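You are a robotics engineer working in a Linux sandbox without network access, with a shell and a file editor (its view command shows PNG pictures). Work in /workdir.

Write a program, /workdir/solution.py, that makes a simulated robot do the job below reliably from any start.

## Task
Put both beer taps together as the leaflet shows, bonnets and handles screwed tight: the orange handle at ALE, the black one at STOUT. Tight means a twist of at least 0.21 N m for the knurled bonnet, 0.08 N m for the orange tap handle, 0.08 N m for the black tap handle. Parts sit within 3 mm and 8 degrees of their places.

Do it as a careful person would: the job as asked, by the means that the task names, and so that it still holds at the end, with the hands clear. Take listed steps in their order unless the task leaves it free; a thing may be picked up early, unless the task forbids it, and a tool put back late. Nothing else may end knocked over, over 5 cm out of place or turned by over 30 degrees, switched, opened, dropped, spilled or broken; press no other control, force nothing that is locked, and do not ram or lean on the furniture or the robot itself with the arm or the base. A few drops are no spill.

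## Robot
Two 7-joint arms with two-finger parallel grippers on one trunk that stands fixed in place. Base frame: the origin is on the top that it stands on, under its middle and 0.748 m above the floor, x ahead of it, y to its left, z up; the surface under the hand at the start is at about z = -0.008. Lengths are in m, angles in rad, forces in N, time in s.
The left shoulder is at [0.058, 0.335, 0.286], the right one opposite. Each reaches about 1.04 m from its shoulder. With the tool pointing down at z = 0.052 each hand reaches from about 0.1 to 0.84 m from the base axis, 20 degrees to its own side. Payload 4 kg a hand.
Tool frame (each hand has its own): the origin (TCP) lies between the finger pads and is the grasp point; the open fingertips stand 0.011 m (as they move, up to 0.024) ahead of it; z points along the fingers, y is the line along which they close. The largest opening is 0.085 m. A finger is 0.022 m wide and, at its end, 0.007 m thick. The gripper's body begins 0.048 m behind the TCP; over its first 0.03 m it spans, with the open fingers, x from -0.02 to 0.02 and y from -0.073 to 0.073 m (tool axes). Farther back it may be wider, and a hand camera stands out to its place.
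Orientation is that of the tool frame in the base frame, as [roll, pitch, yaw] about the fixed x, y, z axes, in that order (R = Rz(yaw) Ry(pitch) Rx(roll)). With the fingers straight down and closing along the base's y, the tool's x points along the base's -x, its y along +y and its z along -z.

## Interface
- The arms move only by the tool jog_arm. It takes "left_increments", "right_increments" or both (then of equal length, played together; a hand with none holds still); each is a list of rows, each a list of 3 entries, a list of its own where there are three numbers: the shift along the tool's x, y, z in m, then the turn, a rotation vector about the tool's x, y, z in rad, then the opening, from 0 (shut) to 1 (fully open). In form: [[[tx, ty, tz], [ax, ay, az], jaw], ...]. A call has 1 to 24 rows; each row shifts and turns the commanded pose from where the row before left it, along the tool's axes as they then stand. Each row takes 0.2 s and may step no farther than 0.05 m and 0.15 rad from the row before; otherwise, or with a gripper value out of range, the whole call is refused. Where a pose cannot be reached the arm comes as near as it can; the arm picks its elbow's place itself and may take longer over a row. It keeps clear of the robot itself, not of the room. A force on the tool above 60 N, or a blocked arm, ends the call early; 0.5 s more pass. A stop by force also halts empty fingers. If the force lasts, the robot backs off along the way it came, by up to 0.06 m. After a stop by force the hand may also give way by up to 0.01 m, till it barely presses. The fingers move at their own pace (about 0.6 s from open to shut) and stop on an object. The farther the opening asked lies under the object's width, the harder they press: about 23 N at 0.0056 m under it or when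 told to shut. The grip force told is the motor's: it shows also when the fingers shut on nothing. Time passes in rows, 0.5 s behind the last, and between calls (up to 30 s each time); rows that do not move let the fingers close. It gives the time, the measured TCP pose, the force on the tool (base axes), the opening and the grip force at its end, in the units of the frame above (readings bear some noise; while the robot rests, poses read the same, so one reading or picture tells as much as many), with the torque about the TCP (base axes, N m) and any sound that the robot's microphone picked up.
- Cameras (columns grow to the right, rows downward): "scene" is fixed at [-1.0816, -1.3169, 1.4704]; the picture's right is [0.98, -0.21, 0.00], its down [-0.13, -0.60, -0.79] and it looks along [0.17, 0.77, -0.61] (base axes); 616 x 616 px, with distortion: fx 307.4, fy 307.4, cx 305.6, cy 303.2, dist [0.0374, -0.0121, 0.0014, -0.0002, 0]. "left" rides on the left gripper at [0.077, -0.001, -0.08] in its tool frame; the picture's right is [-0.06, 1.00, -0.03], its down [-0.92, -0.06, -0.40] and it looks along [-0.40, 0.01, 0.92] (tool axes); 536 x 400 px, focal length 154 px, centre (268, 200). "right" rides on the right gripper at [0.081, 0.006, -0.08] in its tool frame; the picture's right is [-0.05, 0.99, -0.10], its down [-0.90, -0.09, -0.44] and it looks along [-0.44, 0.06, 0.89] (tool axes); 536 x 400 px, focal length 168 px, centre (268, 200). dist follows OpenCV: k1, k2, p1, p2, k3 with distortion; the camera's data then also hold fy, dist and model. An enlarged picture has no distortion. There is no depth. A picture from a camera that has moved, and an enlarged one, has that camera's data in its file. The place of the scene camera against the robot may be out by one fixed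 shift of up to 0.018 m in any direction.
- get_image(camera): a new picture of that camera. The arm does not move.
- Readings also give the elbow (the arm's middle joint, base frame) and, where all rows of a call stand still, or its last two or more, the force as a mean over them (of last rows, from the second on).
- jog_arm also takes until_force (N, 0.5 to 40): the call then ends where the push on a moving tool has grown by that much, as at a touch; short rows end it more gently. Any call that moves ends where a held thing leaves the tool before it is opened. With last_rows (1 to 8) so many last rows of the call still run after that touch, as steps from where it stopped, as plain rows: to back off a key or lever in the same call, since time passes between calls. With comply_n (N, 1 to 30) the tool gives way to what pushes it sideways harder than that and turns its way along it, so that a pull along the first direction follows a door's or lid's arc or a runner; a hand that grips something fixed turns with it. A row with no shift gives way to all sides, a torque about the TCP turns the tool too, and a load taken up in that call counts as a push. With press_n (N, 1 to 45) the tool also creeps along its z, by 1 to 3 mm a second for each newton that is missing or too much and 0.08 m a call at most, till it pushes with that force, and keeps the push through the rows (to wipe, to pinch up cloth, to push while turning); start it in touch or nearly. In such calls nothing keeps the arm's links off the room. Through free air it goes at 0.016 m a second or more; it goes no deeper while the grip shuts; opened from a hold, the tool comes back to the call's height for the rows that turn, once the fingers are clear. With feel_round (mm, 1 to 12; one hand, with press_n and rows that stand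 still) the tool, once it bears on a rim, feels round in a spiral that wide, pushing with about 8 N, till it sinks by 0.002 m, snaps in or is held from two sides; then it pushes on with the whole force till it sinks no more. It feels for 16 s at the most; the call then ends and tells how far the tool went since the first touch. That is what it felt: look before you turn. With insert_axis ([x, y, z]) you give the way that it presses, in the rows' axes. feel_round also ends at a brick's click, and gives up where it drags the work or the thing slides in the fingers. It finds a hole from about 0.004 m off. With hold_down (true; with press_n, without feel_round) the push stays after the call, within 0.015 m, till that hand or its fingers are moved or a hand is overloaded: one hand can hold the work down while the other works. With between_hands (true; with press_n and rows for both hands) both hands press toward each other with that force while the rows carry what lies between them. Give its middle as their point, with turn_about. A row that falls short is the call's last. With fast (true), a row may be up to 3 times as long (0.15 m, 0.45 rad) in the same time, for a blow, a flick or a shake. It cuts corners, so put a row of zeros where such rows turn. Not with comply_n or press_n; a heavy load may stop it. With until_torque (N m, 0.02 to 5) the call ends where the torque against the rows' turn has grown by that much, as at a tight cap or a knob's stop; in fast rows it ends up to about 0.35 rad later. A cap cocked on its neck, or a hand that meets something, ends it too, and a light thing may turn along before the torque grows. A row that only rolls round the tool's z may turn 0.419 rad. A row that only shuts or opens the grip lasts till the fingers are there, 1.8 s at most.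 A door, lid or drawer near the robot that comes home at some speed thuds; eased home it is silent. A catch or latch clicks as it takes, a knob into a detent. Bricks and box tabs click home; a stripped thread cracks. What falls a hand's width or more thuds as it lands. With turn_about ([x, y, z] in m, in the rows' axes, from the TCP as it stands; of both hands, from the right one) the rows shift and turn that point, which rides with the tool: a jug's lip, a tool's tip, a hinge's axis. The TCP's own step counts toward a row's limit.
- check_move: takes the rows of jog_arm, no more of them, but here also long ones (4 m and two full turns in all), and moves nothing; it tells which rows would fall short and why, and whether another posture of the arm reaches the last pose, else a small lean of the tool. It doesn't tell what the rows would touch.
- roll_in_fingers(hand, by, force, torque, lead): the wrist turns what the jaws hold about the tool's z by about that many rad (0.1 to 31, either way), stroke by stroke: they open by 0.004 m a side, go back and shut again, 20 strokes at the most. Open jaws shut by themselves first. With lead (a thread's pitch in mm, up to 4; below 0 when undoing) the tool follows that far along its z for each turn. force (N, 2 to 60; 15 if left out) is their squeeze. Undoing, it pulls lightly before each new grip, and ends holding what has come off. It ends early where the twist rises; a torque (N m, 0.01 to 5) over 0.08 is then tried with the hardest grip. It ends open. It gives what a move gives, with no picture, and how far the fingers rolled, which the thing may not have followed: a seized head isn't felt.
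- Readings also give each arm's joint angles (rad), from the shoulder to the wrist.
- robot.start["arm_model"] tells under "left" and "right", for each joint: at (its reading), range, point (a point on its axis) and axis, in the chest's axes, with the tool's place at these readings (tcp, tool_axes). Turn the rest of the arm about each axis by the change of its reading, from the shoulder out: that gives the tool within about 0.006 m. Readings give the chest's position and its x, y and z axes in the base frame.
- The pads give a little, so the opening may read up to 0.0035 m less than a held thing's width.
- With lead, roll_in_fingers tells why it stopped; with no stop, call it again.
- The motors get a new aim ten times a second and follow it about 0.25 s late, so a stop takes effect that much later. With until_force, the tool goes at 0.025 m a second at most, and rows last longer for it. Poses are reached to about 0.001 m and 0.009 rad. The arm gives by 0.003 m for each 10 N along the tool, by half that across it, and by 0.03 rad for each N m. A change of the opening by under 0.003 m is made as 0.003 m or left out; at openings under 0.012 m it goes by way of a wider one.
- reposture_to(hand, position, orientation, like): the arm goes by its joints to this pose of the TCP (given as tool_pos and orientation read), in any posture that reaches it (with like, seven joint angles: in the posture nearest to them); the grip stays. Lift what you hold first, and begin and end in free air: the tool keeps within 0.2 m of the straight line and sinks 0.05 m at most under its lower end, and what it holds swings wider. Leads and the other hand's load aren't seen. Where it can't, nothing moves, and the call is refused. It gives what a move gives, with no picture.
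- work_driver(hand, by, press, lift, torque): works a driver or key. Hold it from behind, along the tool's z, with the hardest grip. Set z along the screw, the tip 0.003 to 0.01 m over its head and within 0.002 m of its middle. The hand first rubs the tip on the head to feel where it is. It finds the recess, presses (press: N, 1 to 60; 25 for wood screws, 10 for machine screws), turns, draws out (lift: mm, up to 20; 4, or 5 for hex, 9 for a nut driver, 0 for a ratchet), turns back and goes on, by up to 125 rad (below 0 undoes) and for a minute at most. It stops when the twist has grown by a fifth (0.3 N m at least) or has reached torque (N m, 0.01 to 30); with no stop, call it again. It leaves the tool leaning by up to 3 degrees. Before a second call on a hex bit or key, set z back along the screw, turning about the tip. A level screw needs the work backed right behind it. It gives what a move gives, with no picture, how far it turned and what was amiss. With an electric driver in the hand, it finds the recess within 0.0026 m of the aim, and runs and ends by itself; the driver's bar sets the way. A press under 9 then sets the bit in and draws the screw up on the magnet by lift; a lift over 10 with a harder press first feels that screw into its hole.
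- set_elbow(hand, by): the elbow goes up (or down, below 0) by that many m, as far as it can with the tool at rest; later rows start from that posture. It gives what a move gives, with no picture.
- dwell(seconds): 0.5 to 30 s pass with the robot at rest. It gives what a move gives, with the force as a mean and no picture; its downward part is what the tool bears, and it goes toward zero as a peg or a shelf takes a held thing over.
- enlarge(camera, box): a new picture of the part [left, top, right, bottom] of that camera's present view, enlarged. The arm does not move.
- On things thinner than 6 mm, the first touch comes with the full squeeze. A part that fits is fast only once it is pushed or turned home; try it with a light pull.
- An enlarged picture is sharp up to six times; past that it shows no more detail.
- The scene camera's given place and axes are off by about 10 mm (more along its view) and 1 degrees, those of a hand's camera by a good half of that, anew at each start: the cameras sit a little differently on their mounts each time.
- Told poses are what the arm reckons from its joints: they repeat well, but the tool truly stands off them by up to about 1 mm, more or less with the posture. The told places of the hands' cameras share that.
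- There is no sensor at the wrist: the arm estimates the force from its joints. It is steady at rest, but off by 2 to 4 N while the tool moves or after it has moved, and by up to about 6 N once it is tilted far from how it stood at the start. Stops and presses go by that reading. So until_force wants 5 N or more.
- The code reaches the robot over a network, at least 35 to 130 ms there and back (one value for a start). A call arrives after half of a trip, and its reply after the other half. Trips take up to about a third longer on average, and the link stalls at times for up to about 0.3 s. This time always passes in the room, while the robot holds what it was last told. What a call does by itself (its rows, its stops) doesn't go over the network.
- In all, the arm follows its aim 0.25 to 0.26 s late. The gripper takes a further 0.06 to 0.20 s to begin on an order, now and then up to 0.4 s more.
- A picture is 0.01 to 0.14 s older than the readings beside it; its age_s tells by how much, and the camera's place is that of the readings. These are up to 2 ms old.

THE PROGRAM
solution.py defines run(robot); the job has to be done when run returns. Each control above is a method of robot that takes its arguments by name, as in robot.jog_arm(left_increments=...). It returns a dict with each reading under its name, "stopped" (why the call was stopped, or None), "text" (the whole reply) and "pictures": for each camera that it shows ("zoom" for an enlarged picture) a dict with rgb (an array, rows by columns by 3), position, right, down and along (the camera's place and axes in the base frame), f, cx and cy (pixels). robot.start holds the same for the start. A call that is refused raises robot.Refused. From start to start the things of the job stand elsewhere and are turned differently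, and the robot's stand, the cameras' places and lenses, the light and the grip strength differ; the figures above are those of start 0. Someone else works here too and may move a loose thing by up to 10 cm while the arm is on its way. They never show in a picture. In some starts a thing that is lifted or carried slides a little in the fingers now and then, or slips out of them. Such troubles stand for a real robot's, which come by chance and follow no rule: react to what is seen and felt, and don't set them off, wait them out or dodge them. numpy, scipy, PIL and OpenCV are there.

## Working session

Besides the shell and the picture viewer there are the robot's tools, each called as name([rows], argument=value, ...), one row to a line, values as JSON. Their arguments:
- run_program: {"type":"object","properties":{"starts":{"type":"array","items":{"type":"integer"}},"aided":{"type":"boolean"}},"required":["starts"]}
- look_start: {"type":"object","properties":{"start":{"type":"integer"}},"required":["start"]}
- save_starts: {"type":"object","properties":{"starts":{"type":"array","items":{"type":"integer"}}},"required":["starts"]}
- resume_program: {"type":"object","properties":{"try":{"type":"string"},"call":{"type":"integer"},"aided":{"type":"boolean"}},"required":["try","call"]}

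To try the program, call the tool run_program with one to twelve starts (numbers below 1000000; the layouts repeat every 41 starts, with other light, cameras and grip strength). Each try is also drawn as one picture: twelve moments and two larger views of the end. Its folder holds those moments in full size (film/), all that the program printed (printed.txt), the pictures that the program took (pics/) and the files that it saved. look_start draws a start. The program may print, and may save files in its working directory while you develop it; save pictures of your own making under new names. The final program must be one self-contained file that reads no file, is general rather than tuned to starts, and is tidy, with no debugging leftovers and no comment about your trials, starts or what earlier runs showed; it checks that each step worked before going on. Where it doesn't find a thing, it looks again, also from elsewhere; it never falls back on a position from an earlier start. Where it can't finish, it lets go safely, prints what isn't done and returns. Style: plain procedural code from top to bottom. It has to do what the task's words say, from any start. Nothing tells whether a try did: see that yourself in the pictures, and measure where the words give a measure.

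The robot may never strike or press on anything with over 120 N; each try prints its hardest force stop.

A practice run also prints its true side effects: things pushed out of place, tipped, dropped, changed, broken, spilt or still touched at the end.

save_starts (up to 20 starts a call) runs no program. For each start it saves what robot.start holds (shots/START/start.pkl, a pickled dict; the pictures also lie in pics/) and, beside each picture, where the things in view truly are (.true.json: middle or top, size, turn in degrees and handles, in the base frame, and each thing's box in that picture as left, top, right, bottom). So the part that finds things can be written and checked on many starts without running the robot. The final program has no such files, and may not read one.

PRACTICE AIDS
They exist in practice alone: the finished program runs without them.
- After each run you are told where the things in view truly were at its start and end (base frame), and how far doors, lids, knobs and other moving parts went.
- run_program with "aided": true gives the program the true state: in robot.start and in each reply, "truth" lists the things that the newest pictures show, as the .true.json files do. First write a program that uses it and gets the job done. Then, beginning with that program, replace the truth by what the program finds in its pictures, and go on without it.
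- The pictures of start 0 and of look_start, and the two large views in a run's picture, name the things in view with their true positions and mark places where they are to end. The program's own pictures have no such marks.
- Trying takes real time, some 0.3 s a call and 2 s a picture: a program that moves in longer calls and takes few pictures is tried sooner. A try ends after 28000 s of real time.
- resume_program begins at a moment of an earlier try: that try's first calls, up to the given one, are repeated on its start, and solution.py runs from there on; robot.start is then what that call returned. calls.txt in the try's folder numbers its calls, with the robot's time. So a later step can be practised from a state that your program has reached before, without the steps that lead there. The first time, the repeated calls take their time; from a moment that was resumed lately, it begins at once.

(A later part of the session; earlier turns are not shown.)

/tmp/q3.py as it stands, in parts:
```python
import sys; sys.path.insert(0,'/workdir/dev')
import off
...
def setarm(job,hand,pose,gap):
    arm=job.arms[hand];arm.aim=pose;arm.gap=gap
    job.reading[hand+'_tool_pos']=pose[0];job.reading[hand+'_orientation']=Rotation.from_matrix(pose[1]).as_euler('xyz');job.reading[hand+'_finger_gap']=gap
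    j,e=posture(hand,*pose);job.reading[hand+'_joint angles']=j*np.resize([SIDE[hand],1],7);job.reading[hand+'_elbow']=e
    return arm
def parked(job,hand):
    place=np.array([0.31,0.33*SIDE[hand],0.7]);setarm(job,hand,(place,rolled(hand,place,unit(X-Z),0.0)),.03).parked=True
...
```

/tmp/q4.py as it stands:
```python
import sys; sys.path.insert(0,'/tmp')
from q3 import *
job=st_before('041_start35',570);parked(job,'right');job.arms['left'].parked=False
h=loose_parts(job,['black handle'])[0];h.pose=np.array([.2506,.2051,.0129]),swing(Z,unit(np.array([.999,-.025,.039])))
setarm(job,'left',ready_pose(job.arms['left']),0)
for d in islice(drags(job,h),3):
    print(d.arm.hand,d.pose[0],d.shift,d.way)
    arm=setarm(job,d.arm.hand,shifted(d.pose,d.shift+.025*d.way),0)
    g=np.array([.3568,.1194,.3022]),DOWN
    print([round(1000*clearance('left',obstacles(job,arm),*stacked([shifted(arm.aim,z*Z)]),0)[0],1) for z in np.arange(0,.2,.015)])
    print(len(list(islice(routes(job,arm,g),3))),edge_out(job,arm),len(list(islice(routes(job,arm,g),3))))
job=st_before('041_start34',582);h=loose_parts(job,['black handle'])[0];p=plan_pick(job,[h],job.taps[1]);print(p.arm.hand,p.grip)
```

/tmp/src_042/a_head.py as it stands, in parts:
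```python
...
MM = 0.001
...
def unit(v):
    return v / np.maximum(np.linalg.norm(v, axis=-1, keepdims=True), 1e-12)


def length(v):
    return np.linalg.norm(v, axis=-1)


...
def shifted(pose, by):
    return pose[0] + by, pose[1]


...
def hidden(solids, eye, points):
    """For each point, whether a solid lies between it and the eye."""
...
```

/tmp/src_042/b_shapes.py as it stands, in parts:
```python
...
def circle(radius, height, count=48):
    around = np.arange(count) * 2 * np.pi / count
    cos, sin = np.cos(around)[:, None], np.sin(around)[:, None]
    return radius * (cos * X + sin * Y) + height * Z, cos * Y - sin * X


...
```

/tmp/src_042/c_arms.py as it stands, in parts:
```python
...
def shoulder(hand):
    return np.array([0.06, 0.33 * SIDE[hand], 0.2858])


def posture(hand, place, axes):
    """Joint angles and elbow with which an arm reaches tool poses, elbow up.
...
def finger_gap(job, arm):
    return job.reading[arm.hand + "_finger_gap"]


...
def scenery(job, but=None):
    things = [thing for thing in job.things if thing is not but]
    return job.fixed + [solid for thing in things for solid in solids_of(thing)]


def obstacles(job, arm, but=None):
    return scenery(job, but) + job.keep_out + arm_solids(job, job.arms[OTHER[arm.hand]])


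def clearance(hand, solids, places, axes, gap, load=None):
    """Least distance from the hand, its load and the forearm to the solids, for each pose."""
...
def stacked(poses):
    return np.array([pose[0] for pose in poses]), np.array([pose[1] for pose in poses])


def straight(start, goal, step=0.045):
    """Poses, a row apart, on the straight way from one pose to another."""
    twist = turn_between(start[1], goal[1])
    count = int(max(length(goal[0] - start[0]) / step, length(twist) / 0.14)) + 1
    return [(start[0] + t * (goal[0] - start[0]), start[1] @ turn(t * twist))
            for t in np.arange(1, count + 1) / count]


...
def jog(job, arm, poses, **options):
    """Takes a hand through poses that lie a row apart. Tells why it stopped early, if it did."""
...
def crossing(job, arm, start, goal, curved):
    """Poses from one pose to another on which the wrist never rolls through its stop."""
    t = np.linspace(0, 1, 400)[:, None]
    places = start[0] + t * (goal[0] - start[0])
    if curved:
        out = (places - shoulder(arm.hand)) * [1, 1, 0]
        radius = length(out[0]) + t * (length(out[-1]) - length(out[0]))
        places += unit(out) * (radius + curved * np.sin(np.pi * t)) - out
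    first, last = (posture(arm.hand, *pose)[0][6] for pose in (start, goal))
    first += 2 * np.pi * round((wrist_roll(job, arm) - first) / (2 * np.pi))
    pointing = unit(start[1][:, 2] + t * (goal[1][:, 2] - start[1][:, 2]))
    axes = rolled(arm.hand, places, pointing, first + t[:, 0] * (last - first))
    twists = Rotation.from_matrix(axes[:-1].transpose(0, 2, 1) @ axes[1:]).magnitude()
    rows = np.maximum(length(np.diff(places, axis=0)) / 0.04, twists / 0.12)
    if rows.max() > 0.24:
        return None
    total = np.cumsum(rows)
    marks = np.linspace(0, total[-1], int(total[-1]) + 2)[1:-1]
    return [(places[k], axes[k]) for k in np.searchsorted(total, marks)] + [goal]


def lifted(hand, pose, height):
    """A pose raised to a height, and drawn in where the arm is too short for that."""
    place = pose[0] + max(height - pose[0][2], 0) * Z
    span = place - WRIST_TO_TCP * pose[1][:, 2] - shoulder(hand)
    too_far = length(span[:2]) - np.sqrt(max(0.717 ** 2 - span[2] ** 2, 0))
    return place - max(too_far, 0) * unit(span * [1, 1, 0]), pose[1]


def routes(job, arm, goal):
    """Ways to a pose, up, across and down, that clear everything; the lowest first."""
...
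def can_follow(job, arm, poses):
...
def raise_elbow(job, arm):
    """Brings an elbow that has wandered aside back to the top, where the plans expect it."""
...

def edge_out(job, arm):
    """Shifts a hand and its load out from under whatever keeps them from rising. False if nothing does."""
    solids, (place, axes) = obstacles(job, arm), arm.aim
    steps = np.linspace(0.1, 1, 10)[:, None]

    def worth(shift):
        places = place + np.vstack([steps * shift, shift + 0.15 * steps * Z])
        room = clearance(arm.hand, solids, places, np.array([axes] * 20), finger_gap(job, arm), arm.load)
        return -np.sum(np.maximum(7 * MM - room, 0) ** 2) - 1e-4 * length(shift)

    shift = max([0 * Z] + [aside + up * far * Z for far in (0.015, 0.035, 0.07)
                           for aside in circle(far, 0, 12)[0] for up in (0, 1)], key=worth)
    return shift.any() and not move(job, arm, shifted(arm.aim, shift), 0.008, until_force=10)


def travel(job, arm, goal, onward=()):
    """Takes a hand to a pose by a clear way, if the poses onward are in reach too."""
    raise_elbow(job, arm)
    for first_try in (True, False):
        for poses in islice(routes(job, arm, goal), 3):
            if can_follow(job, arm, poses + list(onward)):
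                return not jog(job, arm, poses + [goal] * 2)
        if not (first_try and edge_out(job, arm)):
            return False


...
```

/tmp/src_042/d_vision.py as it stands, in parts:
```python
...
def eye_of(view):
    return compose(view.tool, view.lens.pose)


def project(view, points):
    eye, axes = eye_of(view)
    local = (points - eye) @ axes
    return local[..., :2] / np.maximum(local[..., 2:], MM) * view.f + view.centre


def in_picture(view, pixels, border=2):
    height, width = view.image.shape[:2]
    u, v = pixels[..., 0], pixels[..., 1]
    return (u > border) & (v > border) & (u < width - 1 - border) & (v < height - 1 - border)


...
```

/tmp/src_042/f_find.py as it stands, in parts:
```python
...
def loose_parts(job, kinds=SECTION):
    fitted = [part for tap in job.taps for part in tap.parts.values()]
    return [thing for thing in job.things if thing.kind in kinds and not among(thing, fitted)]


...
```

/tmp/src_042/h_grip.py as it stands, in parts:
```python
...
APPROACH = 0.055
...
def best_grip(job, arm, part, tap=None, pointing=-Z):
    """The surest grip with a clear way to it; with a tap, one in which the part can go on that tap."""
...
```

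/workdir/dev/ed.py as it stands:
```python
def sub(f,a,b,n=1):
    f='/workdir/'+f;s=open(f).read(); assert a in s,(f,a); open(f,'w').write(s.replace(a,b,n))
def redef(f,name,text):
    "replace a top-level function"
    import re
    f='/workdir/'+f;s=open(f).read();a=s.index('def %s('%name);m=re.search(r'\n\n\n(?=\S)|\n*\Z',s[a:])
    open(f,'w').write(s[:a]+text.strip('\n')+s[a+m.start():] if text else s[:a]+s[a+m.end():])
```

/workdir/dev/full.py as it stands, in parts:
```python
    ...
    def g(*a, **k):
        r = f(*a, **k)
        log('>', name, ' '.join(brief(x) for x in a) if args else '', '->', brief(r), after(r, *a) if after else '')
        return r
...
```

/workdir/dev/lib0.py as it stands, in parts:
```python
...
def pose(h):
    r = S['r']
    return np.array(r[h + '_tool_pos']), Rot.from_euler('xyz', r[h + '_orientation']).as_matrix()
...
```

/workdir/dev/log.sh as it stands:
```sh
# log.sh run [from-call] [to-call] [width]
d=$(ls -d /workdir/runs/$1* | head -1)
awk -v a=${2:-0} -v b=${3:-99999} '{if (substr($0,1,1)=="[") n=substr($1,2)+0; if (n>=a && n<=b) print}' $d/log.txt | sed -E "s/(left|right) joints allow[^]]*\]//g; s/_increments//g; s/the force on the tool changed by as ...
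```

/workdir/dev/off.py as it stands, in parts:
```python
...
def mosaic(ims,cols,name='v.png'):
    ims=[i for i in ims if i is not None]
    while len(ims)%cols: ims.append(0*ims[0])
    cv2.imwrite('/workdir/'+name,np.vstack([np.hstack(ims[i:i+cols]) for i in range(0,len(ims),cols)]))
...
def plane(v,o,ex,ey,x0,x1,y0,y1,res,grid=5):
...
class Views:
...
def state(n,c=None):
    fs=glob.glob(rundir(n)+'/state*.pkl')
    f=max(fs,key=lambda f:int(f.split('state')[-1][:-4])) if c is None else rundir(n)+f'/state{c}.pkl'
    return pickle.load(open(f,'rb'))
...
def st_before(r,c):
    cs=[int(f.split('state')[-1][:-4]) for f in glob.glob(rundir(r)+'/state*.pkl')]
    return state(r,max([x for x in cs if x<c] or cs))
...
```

View /workdir/runs/042_start76/film.png

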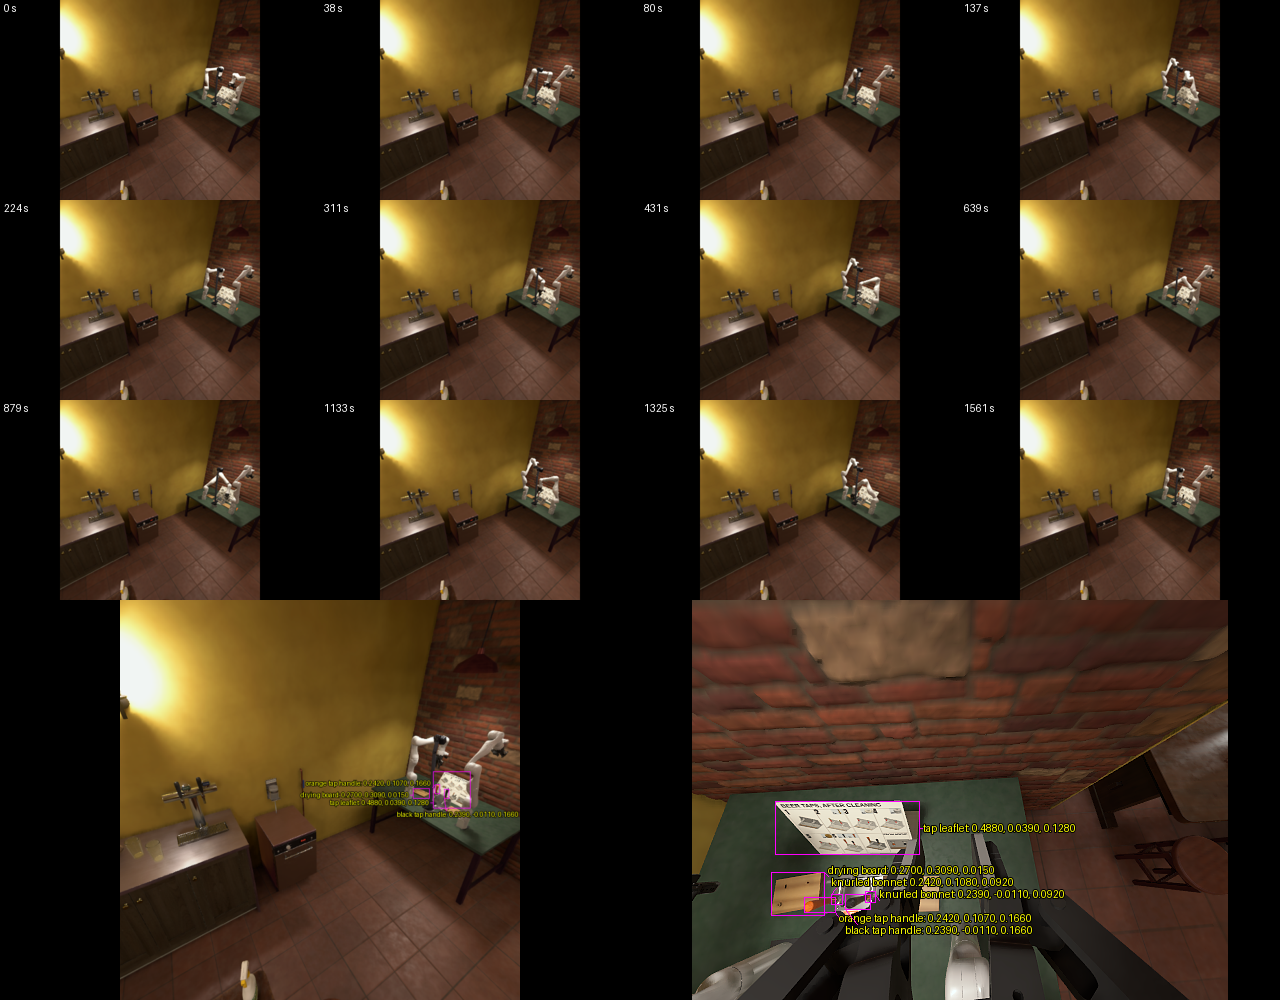

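```bash
cd /workdir && sh dev/log.sh 042_start56 366 402 200 | grep -v "{left: 2}" | head -40; echo; sh dev/log.sh 042_start75 519 535 200; echo; sh dev/log.sh 042_start55 236 290 170 | grep "> " | grep -v "pick -> False\|find_parts"
```

```text
[366 697] > grasp -> True 
[367 699] . {left: 9} p [0.413, 0.0351, 0.0803] F [-0.6, -1.3, -0.1] M [0.21, -0.03, -0.01] gap 0.0164 37.0 el8 | 
[368 699] > fit_load -> <collar p [413.3 34.9 59. ] z [ 0.002 -0. 1. ] score 0.69 seen 0.7> moved [-0.2 -0.2 0.4] turn 0
[368 699] > pick -> True 
[369 700] . set_elbow {hand: left, by: 0.1} p [0.4127, 0.035, 0.0803] F [-1.8, -2.5, 0.9] M [0.38, -0.2, 0.06] gap 0.0164 36.9 el5 | 
[371 704] . {left: 13} p [0.3109, 0.087, 0.1772] F [-1.3, -1.5, -0.8] M [0.35, -0.12, -0.09] gap 0.0164 37.7 el1 | 
[372 704] > fit_load -> <collar p [311.6 87.6 155.3] z [0.006 0.014 1. ] score 0.67 seen 0.7> moved [-0.7 -0. 0.6] turn 1
[372 704] fit line_up lever moved [0.8 0.6 0. ] score 0.53 seen 0.43 
[372 704] fit line_up bonnet moved [1. 0.5 0. ] score 0.41 seen 0.26 
[373 706] . {left: 5} p [0.3093, 0.0845, 0.1469] F [-2.4, -1.4, 0.1] M [0.22, -0.28, 0.0] gap 0.0164 36.1 el1 | 
[376 708] > line_up left ALE [0. 0. 0.] -> True (<collar p [-1. -0.2 21.9] z [-0.01 0.002 -1. ] score 0.67 seen 0.5>, rise 29.1)
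[377 710] . {left: 17, until_force: 6} p [0.3091, 0.0844, 0.1412] F [-3.6, -0.9, 0.3] M [0.16, -0.5, 0.05] gap 0.0164 36.9 el1 | stopped in row 4 (left hand): TOUCH
[378 712] . {left: 6} p [0.3094, 0.0843, 0.167] F [-2.8, -3.0, 1.5] M [0.48, -0.35, -0.08] gap 0.0164 36.9 el1 | 
[378 712] > lower left ALE -> False 
[380 713] . {left: 5} p [0.3105, 0.0861, 0.1783] F [-3.4, -1.3, 1.2] M [0.19, -0.43, -0.08] gap 0.0164 36.3 el1 | 
[381 713] > fit_load -> <collar p [311.4 87.1 155.9] z [-0.008 -0.013 1. ] score 0.66 seen 0.7> moved [-0.1 -0. 0.5] turn 1
[381 713] fit line_up lever moved [ 1.3 0.3 -0. ] score 0.58 seen 0.41 
[381 713] fit line_up bonnet moved [ 1.4 0.5 -0. ] score 0.46 seen 0.23 
[382 716] . {left: 5} p [0.3098, 0.085, 0.1466] F [-2.1, -3.1, 1.7] M [0.43, -0.18, -0.1] gap 0.0164 36.6 el1 | 
[385 718] > line_up left ALE [0. 0. 0.] -> True (<collar p [-1.1 -0.2 22.4] z [ 0.001 0.003 -1. ] score 0.67 seen 0.5>, rise 29.3)
[386 720] . {left: 17, until_force: 6} p [0.309, 0.0837, 0.1415] F [-3.2, -0.7, 0.5] M [0.14, -0.27, 0.01] gap 0.0164 36.7 el1 | stopped in row 6 (left hand): TOUCH
[387 722] . {left: 6} p [0.3093, 0.0838, 0.1677] F [-2.5, -2.1, 0.0] M [0.44, -0.2, -0.12] gap 0.0164 36.7 el1 | 
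[387 722] > lower left ALE -> False 
[389 724] . {left: 5} p [0.3109, 0.0857, 0.179] F [-0.9, -1.0, 1.8] M [0.19, -0.11, -0.09] gap 0.0164 37.0 el1 | 
[390 724] > fit_load -> <collar p [311.7 86.6 156.4] z [0.006 0. 1. ] score 0.68 seen 0.7> moved [-0.2 -0. 0.2] turn 0
[390 724] fit line_up lever moved [1. 0.6 0. ] score 0.57 seen 0.43 
[390 724] fit line_up bonnet moved [1.3 0.6 0. ] score 0.44 seen 0.26 
[391 726] . {left: 6} p [0.3086, 0.0841, 0.1467] F [-1.2, -2.2, 0.4] M [0.26, -0.19, -0.06] gap 0.0164 36.7 el1 | 
[391 726] > line_up left ALE [0.001 0. 0. ] -> True (<collar p [-1.3 -0.3 22.6] z [ 0.002 0.002 -1. ] score 0.67 seen 0.5>, rise 28.2)
[392 728] . {left: 16, until_force: 6} p [0.3089, 0.0838, 0.1415] F [-2.1, -2.2, 2.1] M [0.42, -0.25, -0.03] gap 0.0164 37.2 el1 | stopped in row 5 (left hand): TOUCH
[393 730] . {left: 6} p [0.3086, 0.0842, 0.1664] F [-2.1, -0.3, 0.7] M [-0.02, -0.17, -0.1] gap 0.0164 37.0 el1 | 
[393 730] > lower left ALE -> False 
[395 731] . {left: 5} p [0.3105, 0.0858, 0.1786] F [-1.5, -2.3, -1.0] M [0.18, -0.15, -0.12] gap 0.0164 37.1 el1 | 
[396 731] > fit_load -> <collar p [311.5 86.7 156.1] z [-0.002 -0. 1. ] score 0.64 seen 0.7> moved [-0.2 -0.1 -0. ] turn 0
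[396 731] fit line_up lever moved [0.7 0.4 0. ] score 0.57 seen 0.43 
[396 731] fit line_up bonnet moved [1. 0.4 0. ] score 0.39 seen 0.26 
[397 733] . {left: 5} p [0.3093, 0.0854, 0.147] F [-1.2, -1.9, 1.1] M [0.31, -0.27, -0.1] gap 0.0164 36.5 el1 | 
[400 736] > line_up left ALE [-0.001 0. 0. ] -> True (<collar p [-1.4 -0.3 22.5] z [ 0.005 0.002 -1. ] score 0.67 seen 0.5>, rise 28.9)
[401 739] . {left: 17, until_force: 6} p [0.3101, 0.0851, 0.1285] F [-2.5, -1.6, 1.5] M [0.32, -0.27, -0.1] gap 0.0164 37.0 el1 | stopped in row 13 (left hand): TOUCH
[401 739] > lower left ALE -> True 

[519 999] . {right: 2} p [0.2863, 0.11, 0.0294] F [0.7, 0.2, 5.2] M [0.39, 0.46, -0.15] gap 0.0232 32.9 el3 | 
[519 999] > grasp -> True 
[520 1001] . {right: 9} p [0.2743, 0.1361, 0.0754] F [2.4, -2.6, 0.1] M [0.63, 0.38, -0.25] gap 0.0232 32.7 el3 | 
[521 1001] > fit_load -> <black handle p [279.5 126.4 54.5] z [-0.003 0.999 0.048] score 0.40 seen 1.0> moved [ 1.6 -0.1 2.5] turn 3 SLID
[521 1001] > pick -> True 
[523 1006] . {right: 15} p [0.3282, -0.0132, 0.3995] F [-0.5, 0.9, -1.2] M [-0.08, 0.11, -0.01] gap 0.0232 33.1 el0 | 
[524 1006] > fit_load -> <black handle p [329.4 -1.2 376.7] z [0.002 0.481 0.877] score 0.45 seen 1.0> moved [-2.6 -0.1 2.2] turn 0 SLID
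[526 1013] . {right: 7} p [0.2981, -0.0123, 0.4827] F [-0.3, -0.1, -2.0] M [0.01, 0.15, 0.02] gap 0.0232 32.7 el1 | 
[527 1013] > fit_load -> <black handle p [299.1 -1.8 459.8] z [0.007 0.463 0.887] score 0.51 seen 1.0> moved [-1.1 -0. -0.6] turn 2
[529 1018] . {right: 7} p [0.358, -0.0109, 0.5431] F [-0.2, 1.9, -1.9] M [-0.17, 0.09, 0.03] gap 0.0232 33.0 el2 | 
[530 1018] > fit_load -> <black handle p [359. -0.5 521.2] z [0.004 0.475 0.88 ] score 0.58 seen 1.0> moved [ 0.9 -0.2 -0.8] turn 0
[530 1018] > hand_over right STOUT -> False 
[532 1027] . {right: 18} p [0.1321, 0.1641, 0.0882] F [0.7, -0.7, 0.4] M [0.33, 0.13, 0.05] gap 0.0232 33.2 el9 | 
[533 1030] . {right: 15, until_force: 6} p [0.1323, 0.1651, 0.0487] F [-0.7, 0.5, 0.8] M [-0.03, -0.22, -0.08] gap 0.0232 32.6 el9 | 
[534 1032] . {right: 2} p [0.1323, 0.1647, 0.0476] F [-1.2, 0.9, -0.4] M [-0.14, -0.12, 0.05] gap 0.0357 0.0 el9 | 
[535 1033] . {right: 6} p [0.1323, 0.1645, 0.1076] F [-0.3, -1.2, -0.2] M [0.31, 0.01, -0.01] gap 0.0357 0.0 el9 | 
[535 1033] > lay_down right -> None 

[239 364] > inspect left <bonnet p [ 151.2 -294. 3.4] z [0.029 0.142 0.989] score 0.77 seen 2.5> -> True 
[239 364] > plan_pick -> left <bonnet p [ 151.2 -294. 3.4] z [0.029 0.142 0.989] score 0.77 seen 2.5> <grip p [ 152. -291. 23.] z [-0.03 -0.14 -0.99] gap 42 cost 0.84> 
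[243 367] > NO TRAVEL grasp left [ 0.1684 -0.1706 0.1269] [ 0.1534 -0.2834 0.0773] [-0.029 -0.1419 -0.9895]
[243 367] > grasp -> False 
[243 367] > plan_pick -> left <bonnet p [ 151.2 -294. 3.4] z [0.029 0.142 0.989] score 0.77 seen 2.5> <grip p [ 152. -291. 23.] z [-0.03 -0.14 -0.99] gap 42 cost 2.18> 
[243 367] > plan_pick -> left <bonnet p [ 151.2 -294. 3.4] z [0.029 0.142 0.989] score 0.77 seen 2.5> <grip p [ 152. -291. 23.] z [-0.03 -0.14 -0.99] gap 42 cost 2.18> 
[250 381] > inspect left <bonnet p [ 151.5 -294.6 2.2] z [0.021 0.163 0.986] score 0.77 seen 2.5> -> True 
[250 381] > plan_pick -> left <bonnet p [ 151.5 -294.6 2.2] z [0.021 0.163 0.986] score 0.77 seen 2.5> <grip p [ 152. -291. 22.] z [-0.02 -0.16 -0.99] gap 42 cost 3.09> 
[253 381] > NO TRAVEL grasp left [ 0.2443 -0.2164 0.1254] [ 0.1531 -0.2824 0.0759] [-0.0215 -0.163 -0.9864]
[253 381] > grasp -> False 
[253 381] > plan_pick -> left <bonnet p [ 150.5 -294.3 15.9] z [-0.014 0.248 0.969] score 0.66 seen 1.9> <grip p [ 150. -289. 36.] z [ 0.01 -0.25 -0.97] gap 42 cost 2.63>
[253 381] > plan_pick -> left <bonnet p [ 150.5 -294.3 15.9] z [-0.014 0.248 0.969] score 0.66 seen 1.9> <grip p [ 150. -289. 36.] z [ 0.01 -0.25 -0.97] gap 42 cost 2.63>
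[277 404] > inspect left <bonnet p [ 150.5 -294.3 15.9] z [-0.014 0.248 0.969] score 0.66 seen 1.9> -> False 
[277 404] > plan_pick -> left <bonnet p [ 151.5 -294.6 2.2] z [0.021 0.163 0.986] score 0.77 seen 2.5> <grip p [ 158. -294. 23.] z [-0.02 -0.16 -0.99] gap 42 cost 3.32> 
[277 404] > plan_pick -> left <bonnet p [ 151.5 -294.6 2.2] z [0.021 0.163 0.986] score 0.77 seen 2.5> <grip p [ 158. -294. 23.] z [-0.02 -0.16 -0.99] gap 42 cost 3.32> 
[283 429] > inspect left <bonnet p [ 151.4 -294.1 1.1] z [0.001 0.112 0.994] score 0.77 seen 2.5> -> True 
[283 429] > plan_pick -> left <bonnet p [ 151.4 -294.1 1.1] z [0.001 0.112 0.994] score 0.77 seen 2.5> <grip p [ 155. -296. 23.] z [-0.18 0.08 -0.98] gap 42 cost 3.96> 
[283 429] > NO TRAVEL grasp left [ 0.1691 -0.1716 0.1242] [ 0.1655 -0.3 0.0769] [-0.1821 0.0763 -0.9803]
[283 429] > grasp -> False 
[283 429] > plan_pick -> left <bonnet p [ 151.4 -294.1 1.1] z [0.001 0.112 0.994] score 0.77 seen 2.5> <grip p [ 158. -294. 22.] z [-0. -0.11 -0.99] gap 42 cost 4.71> 
[283 429] > plan_pick -> left <bonnet p [ 151.4 -294.1 1.1] z [0.001 0.112 0.994] score 0.77 seen 2.5> <grip p [ 158. -294. 22.] z [-0. -0.11 -0.99] gap 42 cost 4.71> 
[289 438] > inspect left <bonnet p [ 151.6 -293.2 1.8] z [-0. 0. 1.] score 0.77 seen 2.5> -> True 
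[289 438] > plan_pick -> left <bonnet p [ 151.6 -293.2 1.8] z [-0. 0. 1.] score 0.77 seen 2.5> <grip p [ 157. -293. 21.] z [-0.26 0. -0.97] gap 42 cost 3.40> 
```

```bash
cd /workdir && cat > /tmp/q5.py <<'EOF'
import sys; sys.path.insert(0,'/tmp')
from q3 import *
for r,c,kind in (('042_start75',362,'collar'),('042_start50',357,'bonnet')):
    job=st_before(r,c);parked(job,'right');job.arms['left'].parked=False;V=Views(r)
    arm=setarm(job,'left',V.V[[i for i,x in enumerate(V.calls) if x<=c][-1]]['tool'],.03)
    part=min(loose_parts(job,[kind]),key=lambda p:p.pose[0][1]);g=best_grip(job,arm,part,job.taps[1]);arm.gap=g.gap
    g2=best_grip(job,job.arms['right'],part,job.taps[1]);print(g.cost,g2 and g2.cost,length(part.pose[0]-shoulder('left')))
    hover=shifted(g.pose,APPROACH*g.way);print(hover[0],posture('left',*hover)[0],posture('left',*arm.aim)[0],len(list(routes(job,arm,hover))))
    for name,S in (('all',obstacles(job,arm)),('scen',scenery(job)+job.keep_out)):
        print(name,[float(round(1000*clearance('left',S,*stacked([lifted('left',hover,z)]),arm.gap)[0],1)) for z in np.arange(0.07,.3,.02)])
        print(name,[float(round(1000*clearance('left',S,*stacked([lifted('left',arm.aim,z)]),arm.gap)[0],1)) for z in np.arange(0.07,.3,.02)])
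EOF
python3 /tmp/q5.py
```

```text
0.07006963581726604 4.567777312911318 0.7452241454542772
[ 0.1879 -0.3457  0.076 ] [1.3857 1.1051 0.     0.7542 0.0047 1.2488 0.1272] [1.3375 1.1268 0.     0.5359 0.0001 1.478  0.0596] 0
all [10.0, 4.6, 4.6, 4.6, 4.6, 4.6, 4.6, 4.6, 2.8, 1.5, 0.7, 5.9]
all [26.0, 26.0, 26.0, 26.0, 26.0, 26.0, 26.0, 26.0, 26.0, 26.0, 26.0, 26.0]
scen [10.0, 4.6, 4.6, 4.6, 4.6, 4.6, 4.6, 4.6, 2.8, 1.5, 0.7, 5.9]
scen [26.0, 26.0, 26.0, 26.0, 26.0, 26.0, 26.0, 26.0, 26.0, 26.0, 26.0, 26.0]
0.286620681931253 2.7218124498201335 0.7522680713791239
[ 0.1974 -0.3561  0.0841] [1.3788 1.1769 0.     0.5658 0.013  1.3943 0.3428] [ 1.3359  1.1362  0.      0.5019 -0.003   1.5016  0.0598] 18
all [14.5, 14.5, 14.5, 14.5, 13.7, 11.9, 9.7, 7.8, 6.3, 5.6, 5.8, 12.1]
all [26.0, 26.0, 26.0, 26.0, 26.0, 26.0, 26.0, 26.0, 26.0, 26.0, 26.0, 26.0]
scen [14.5, 14.5, 14.5, 14.5, 13.7, 11.9, 9.7, 7.8, 6.3, 5.6, 5.8, 12.1]
scen [26.0, 26.0, 26.0, 26.0, 26.0, 26.0, 26.0, 26.0, 26.0, 26.0, 26.0, 26.0]
```

```bash
cd /workdir && cat > /tmp/e45.py <<'EOF'
import sys,re; sys.path.insert(0,'dev')
from ed import *
s=open('src/c_arms.py').read()
a=s.index('def edge_out');b=s.index('def travel')
open('src/c_arms.py','w').write(s[:a]+s[b:])
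redef('src/c_arms.py','travel','''def travel(job, arm, goal, onward=()):
    """Takes a hand to a pose by a clear way, if the poses onward are in reach too."""
    raise_elbow(job, arm)
    for poses in islice(routes(job, arm, goal), 3):
        if can_follow(job, arm, poses + list(onward)):
            return not jog(job, arm, poses + [goal] * 2)
    return False
''')
redef('src/c_arms.py','routes','''def side_step(room, pose):
    """The pose beside another from which a hand can rise most freely."""
    def tightness(shift):
        way = [shifted(pose, t * shift) for t in steps] + [shifted(pose, shift + 0.15 * t * Z) for t in steps]
        return np.sum(np.maximum(1 - room(way) / 0.016, 0) ** 4) + length(shift)

    steps = np.linspace(0.1, 1, 10)
    shifts = [aside + up * far * Z for far in (0.015, 0.035, 0.07) for aside in circle(far, 0, 12)[0] for up in (0, 1)]
    return shifted(pose, min([0 * Z] + shifts, key=tightness))


def routes(job, arm, goal):
    """Ways to a pose, up, across and down, that clear everything: the lowest first, then those with side steps."""
    def room(poses):
        return clearance(arm.hand, solids, *stacked(poses), max(arm.gap, finger_gap(job, arm)), arm.load)

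    def least_room(poses):
        return room([pose for a, b in zip(poses, poses[1:]) for pose in straight(a, b, 0.01)]).min()

    solids = obstacles(job, arm)
    at_ends = room([arm.aim, goal]).min() - 1.5 * MM
    for stepping, margin in ((False, 5 * MM), (True, 2 * MM)):
        start, end = (side_step(room, pose) if stepping else pose for pose in (arm.aim, goal))
        for height in np.arange(np.clip(min(start[0][2], end[0][2]), 0.1, 0.5), 0.56, 0.045):
            up, over = lifted(arm.hand, start, height), lifted(arm.hand, end, height)
            if min(least_room([arm.aim, start, up]), least_room([over, end, goal])) < min(at_ends, margin):
                continue
            for curved in (0, 0.001, 0.08, -0.08):
                across = crossing(job, arm, up, over, curved)
                if across and least_room([up] + across) > 12 * MM:
                    way = straight(start, up) + across + straight(over, end)
                    yield straight(arm.aim, start, 0.008) + way + straight(end, goal, 0.008) if stepping else way
''')
sub('src/c_arms.py','''    if rows.max() > 0.24:
        return None
''','''    bends = posture(arm.hand, places[20:], axes[20:])[0][:, 3]
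    if rows.max() > 0.24 or bends.min() < 0.38 or bends.max() > 2.52:
        return None
''')
sub('src/c_arms.py','"""Poses from one pose to another on which the wrist never rolls through its stop."""','"""Poses from one pose to another on which neither wrist nor elbow meets its stop; None if one would."""')
EOF
python3 /tmp/e45.py; sed -i 's/t=time.time();print(edge_out.*//' /tmp/q3.py; sed -i 's/,edge_out(job,arm),len(list(islice(routes(job,arm,g),3))))/)/; s/\.025\*d.way/.012*d.way/; /np.arange(0,.2,.015)/d; /plan_pick/d' /tmp/q4.py; python3 /tmp/q3.py; python3 /tmp/q4.py; python3 /tmp/q5.py | grep -v "^all\|^scen"
```

```text
3 1.102970838546753
left [0.2459 0.2076 0.0505] [-0.0125 -0.0217  0.    ] [0. 0. 1.]
3
left [0.2461 0.2079 0.0505] [-0.0217 -0.0125  0.    ] [0. 0. 1.]
3
left [0.25   0.2119 0.0502] [-0.    -0.025  0.   ] [0. 0. 1.]
3
0.07006963581726604 4.567777312911318 0.7452241454542772
[ 0.1879 -0.3457  0.076 ] [1.3857 1.1051 0.     0.7542 0.0047 1.2488 0.1272] [1.3375 1.1268 0.     0.5359 0.0001 1.478  0.0596] 32
0.286620681931253 2.7218124498201335 0.7522680713791239
[ 0.1974 -0.3561  0.0841] [1.3788 1.1769 0.     0.5658 0.013  1.3943 0.3428] [ 1.3359  1.1362  0.      0.5019 -0.003   1.5016  0.0598] 39
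```

```bash
cd /workdir && python3 - <<'EOF'
import sys; sys.path.insert(0,'dev')
from ed import *
sub('src/c_arms.py','''    bends = posture(arm.hand, places[20:], axes[20:])[0][:, 3]
    if rows.max() > 0.24 or bends.min() < 0.38 or bends.max() > 2.52:
        return None
    total = np.cumsum(rows)
    marks = np.linspace(0, total[-1], int(total[-1]) + 2)[1:-1]
    return [(places[k], axes[k]) for k in np.searchsorted(total, marks)] + [goal]
''','''    total = np.cumsum(rows)
    marks = np.linspace(0, total[-1], int(total[-1]) + 2)[1:-1]
    poses = [(places[k], axes[k]) for k in np.searchsorted(total, marks)] + [goal]
    bends = posture(arm.hand, *stacked(poses))[0][:, 3]
    return poses if rows.max() < 0.24 and bends.min() > 0.38 and bends.max() < 2.52 else None
''')
EOF
python3 /tmp/q3.py; python3 /tmp/q5.py | grep -v "^all\|^scen"
cat > /tmp/q6.py <<'EOF'
import sys; sys.path.insert(0,'/workdir/dev')
from off import *
ims=[]
for d in sorted(glob.glob('/workdir/runs/04[12]_*'))[::2]:
    r=os.path.basename(d);job=state(r);V=Views(r)
    m,ax,half,_=job.fixed[-1];best=None
    for i,v in enumerate(V.V):
        w=Record(**v);w.image=np.zeros((400,536,1))
        n=ax[:,np.argmin(half)];n=n*np.sign(n[2])
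        u=ax[:,1];vv=np.cross(n,u)
        P=np.array([m+a*u*half[1]*.8+b*vv*.1 for a in(-1,0,1) for b in (-1,0,1)])
        ok=in_picture(w,project(w,P))&~hidden(w.blockers,eye_of(w)[0],P)
        s=ok.mean()**3*w.f/length(eye_of(w)[0]-m)*max(unit(eye_of(w)[0]-m)@n,0)
        if not best or s>best[0]: best=(s,i,u,vv)
    s,i,u,vv=best;vv=vv*np.sign(vv[2])
    im=plane(V[i],m,-u,vv,-200,200,-140,140,0.85,0);cv2.putText(im,r,(3,12),0,.45,(0,255,255));ims.append(im)
mosaic(ims,3)
EOF
python3 /tmp/q6.py
```

```text
3 1.3737459182739258
0.07006963581726604 4.567777312911318 0.7452241454542772
[ 0.1879 -0.3457  0.076 ] [1.3857 1.1051 0.     0.7542 0.0047 1.2488 0.1272] [1.3375 1.1268 0.     0.5359 0.0001 1.478  0.0596] 32
0.286620681931253 2.7218124498201335 0.7522680713791239
[ 0.1974 -0.3561  0.0841] [1.3788 1.1769 0.     0.5658 0.013  1.3943 0.3428] [ 1.3359  1.1362  0.      0.5019 -0.003   1.5016  0.0598] 39
```

View /workdir/v.png

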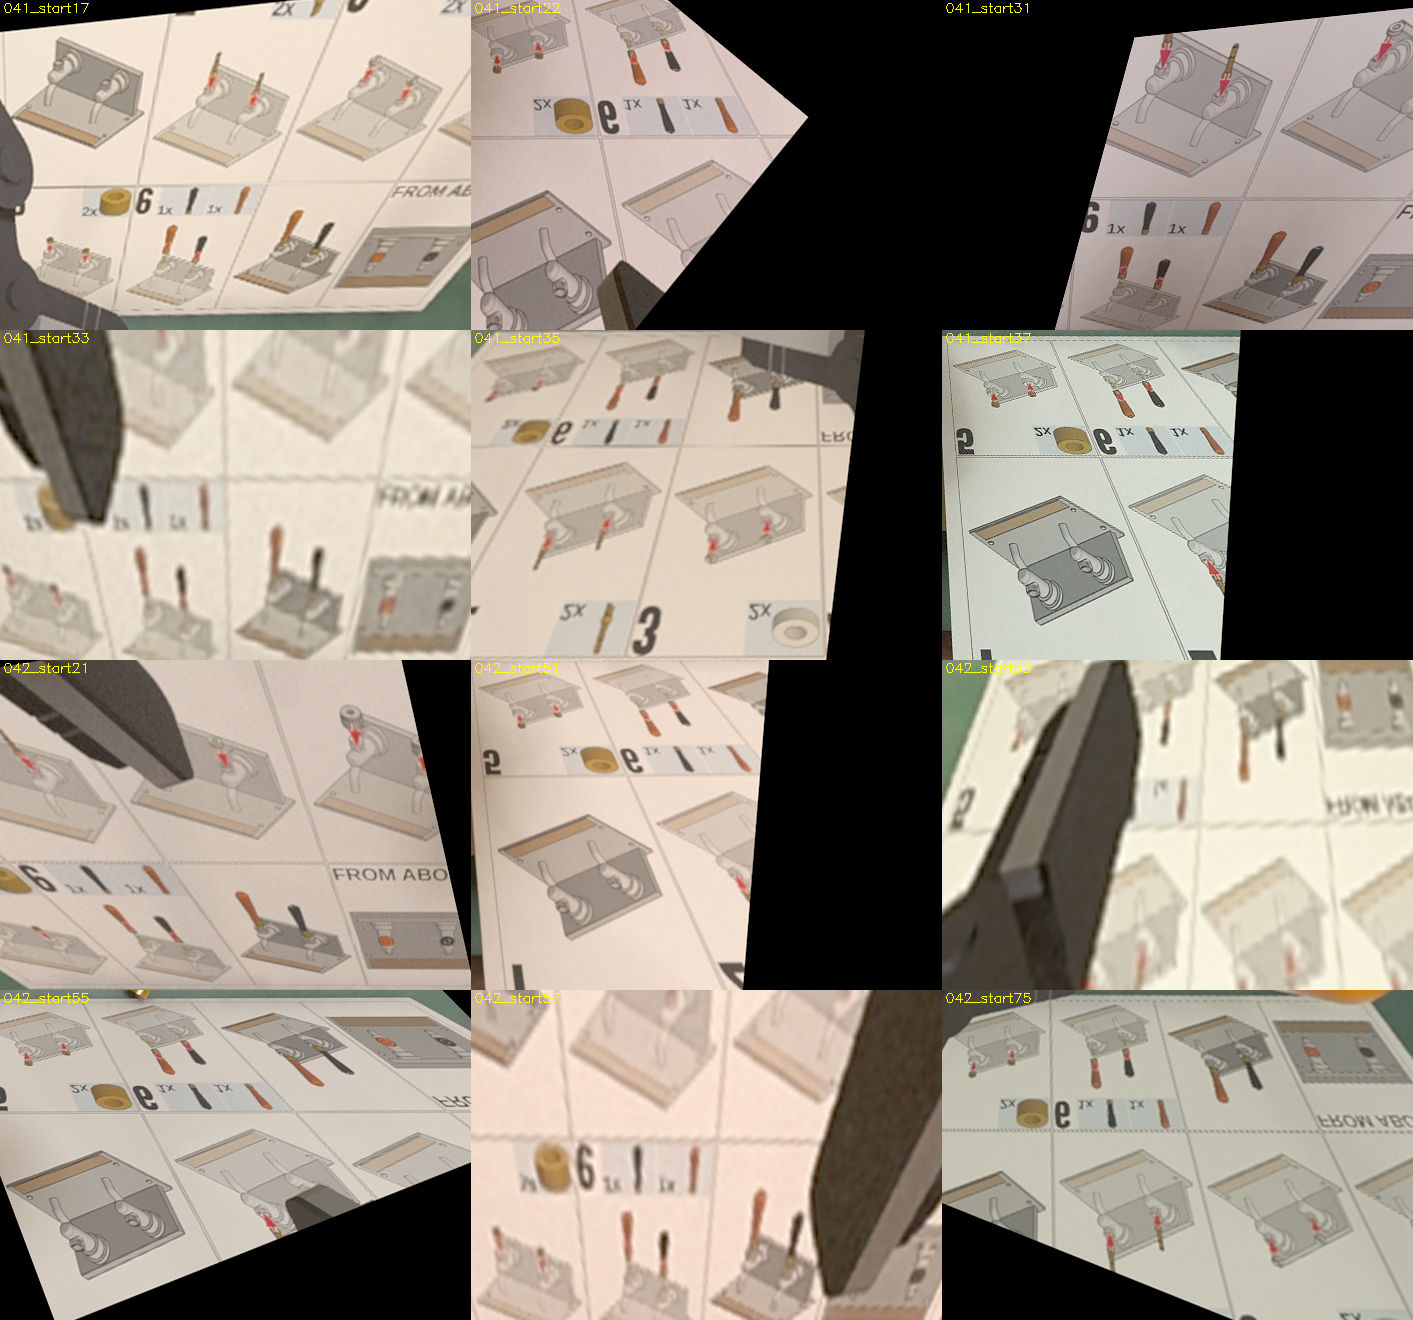

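```bash
cd /workdir; grep -n "def side_step" src/c_arms.py; echo "MAX_ATTEMPT = 7" > dev/_max.py; sh dev/build.sh dev/spy.py dev/full.py dev/drop.py dev/_max.py
```

```text
186:def side_step(room, pose):
2174 solution.py
```

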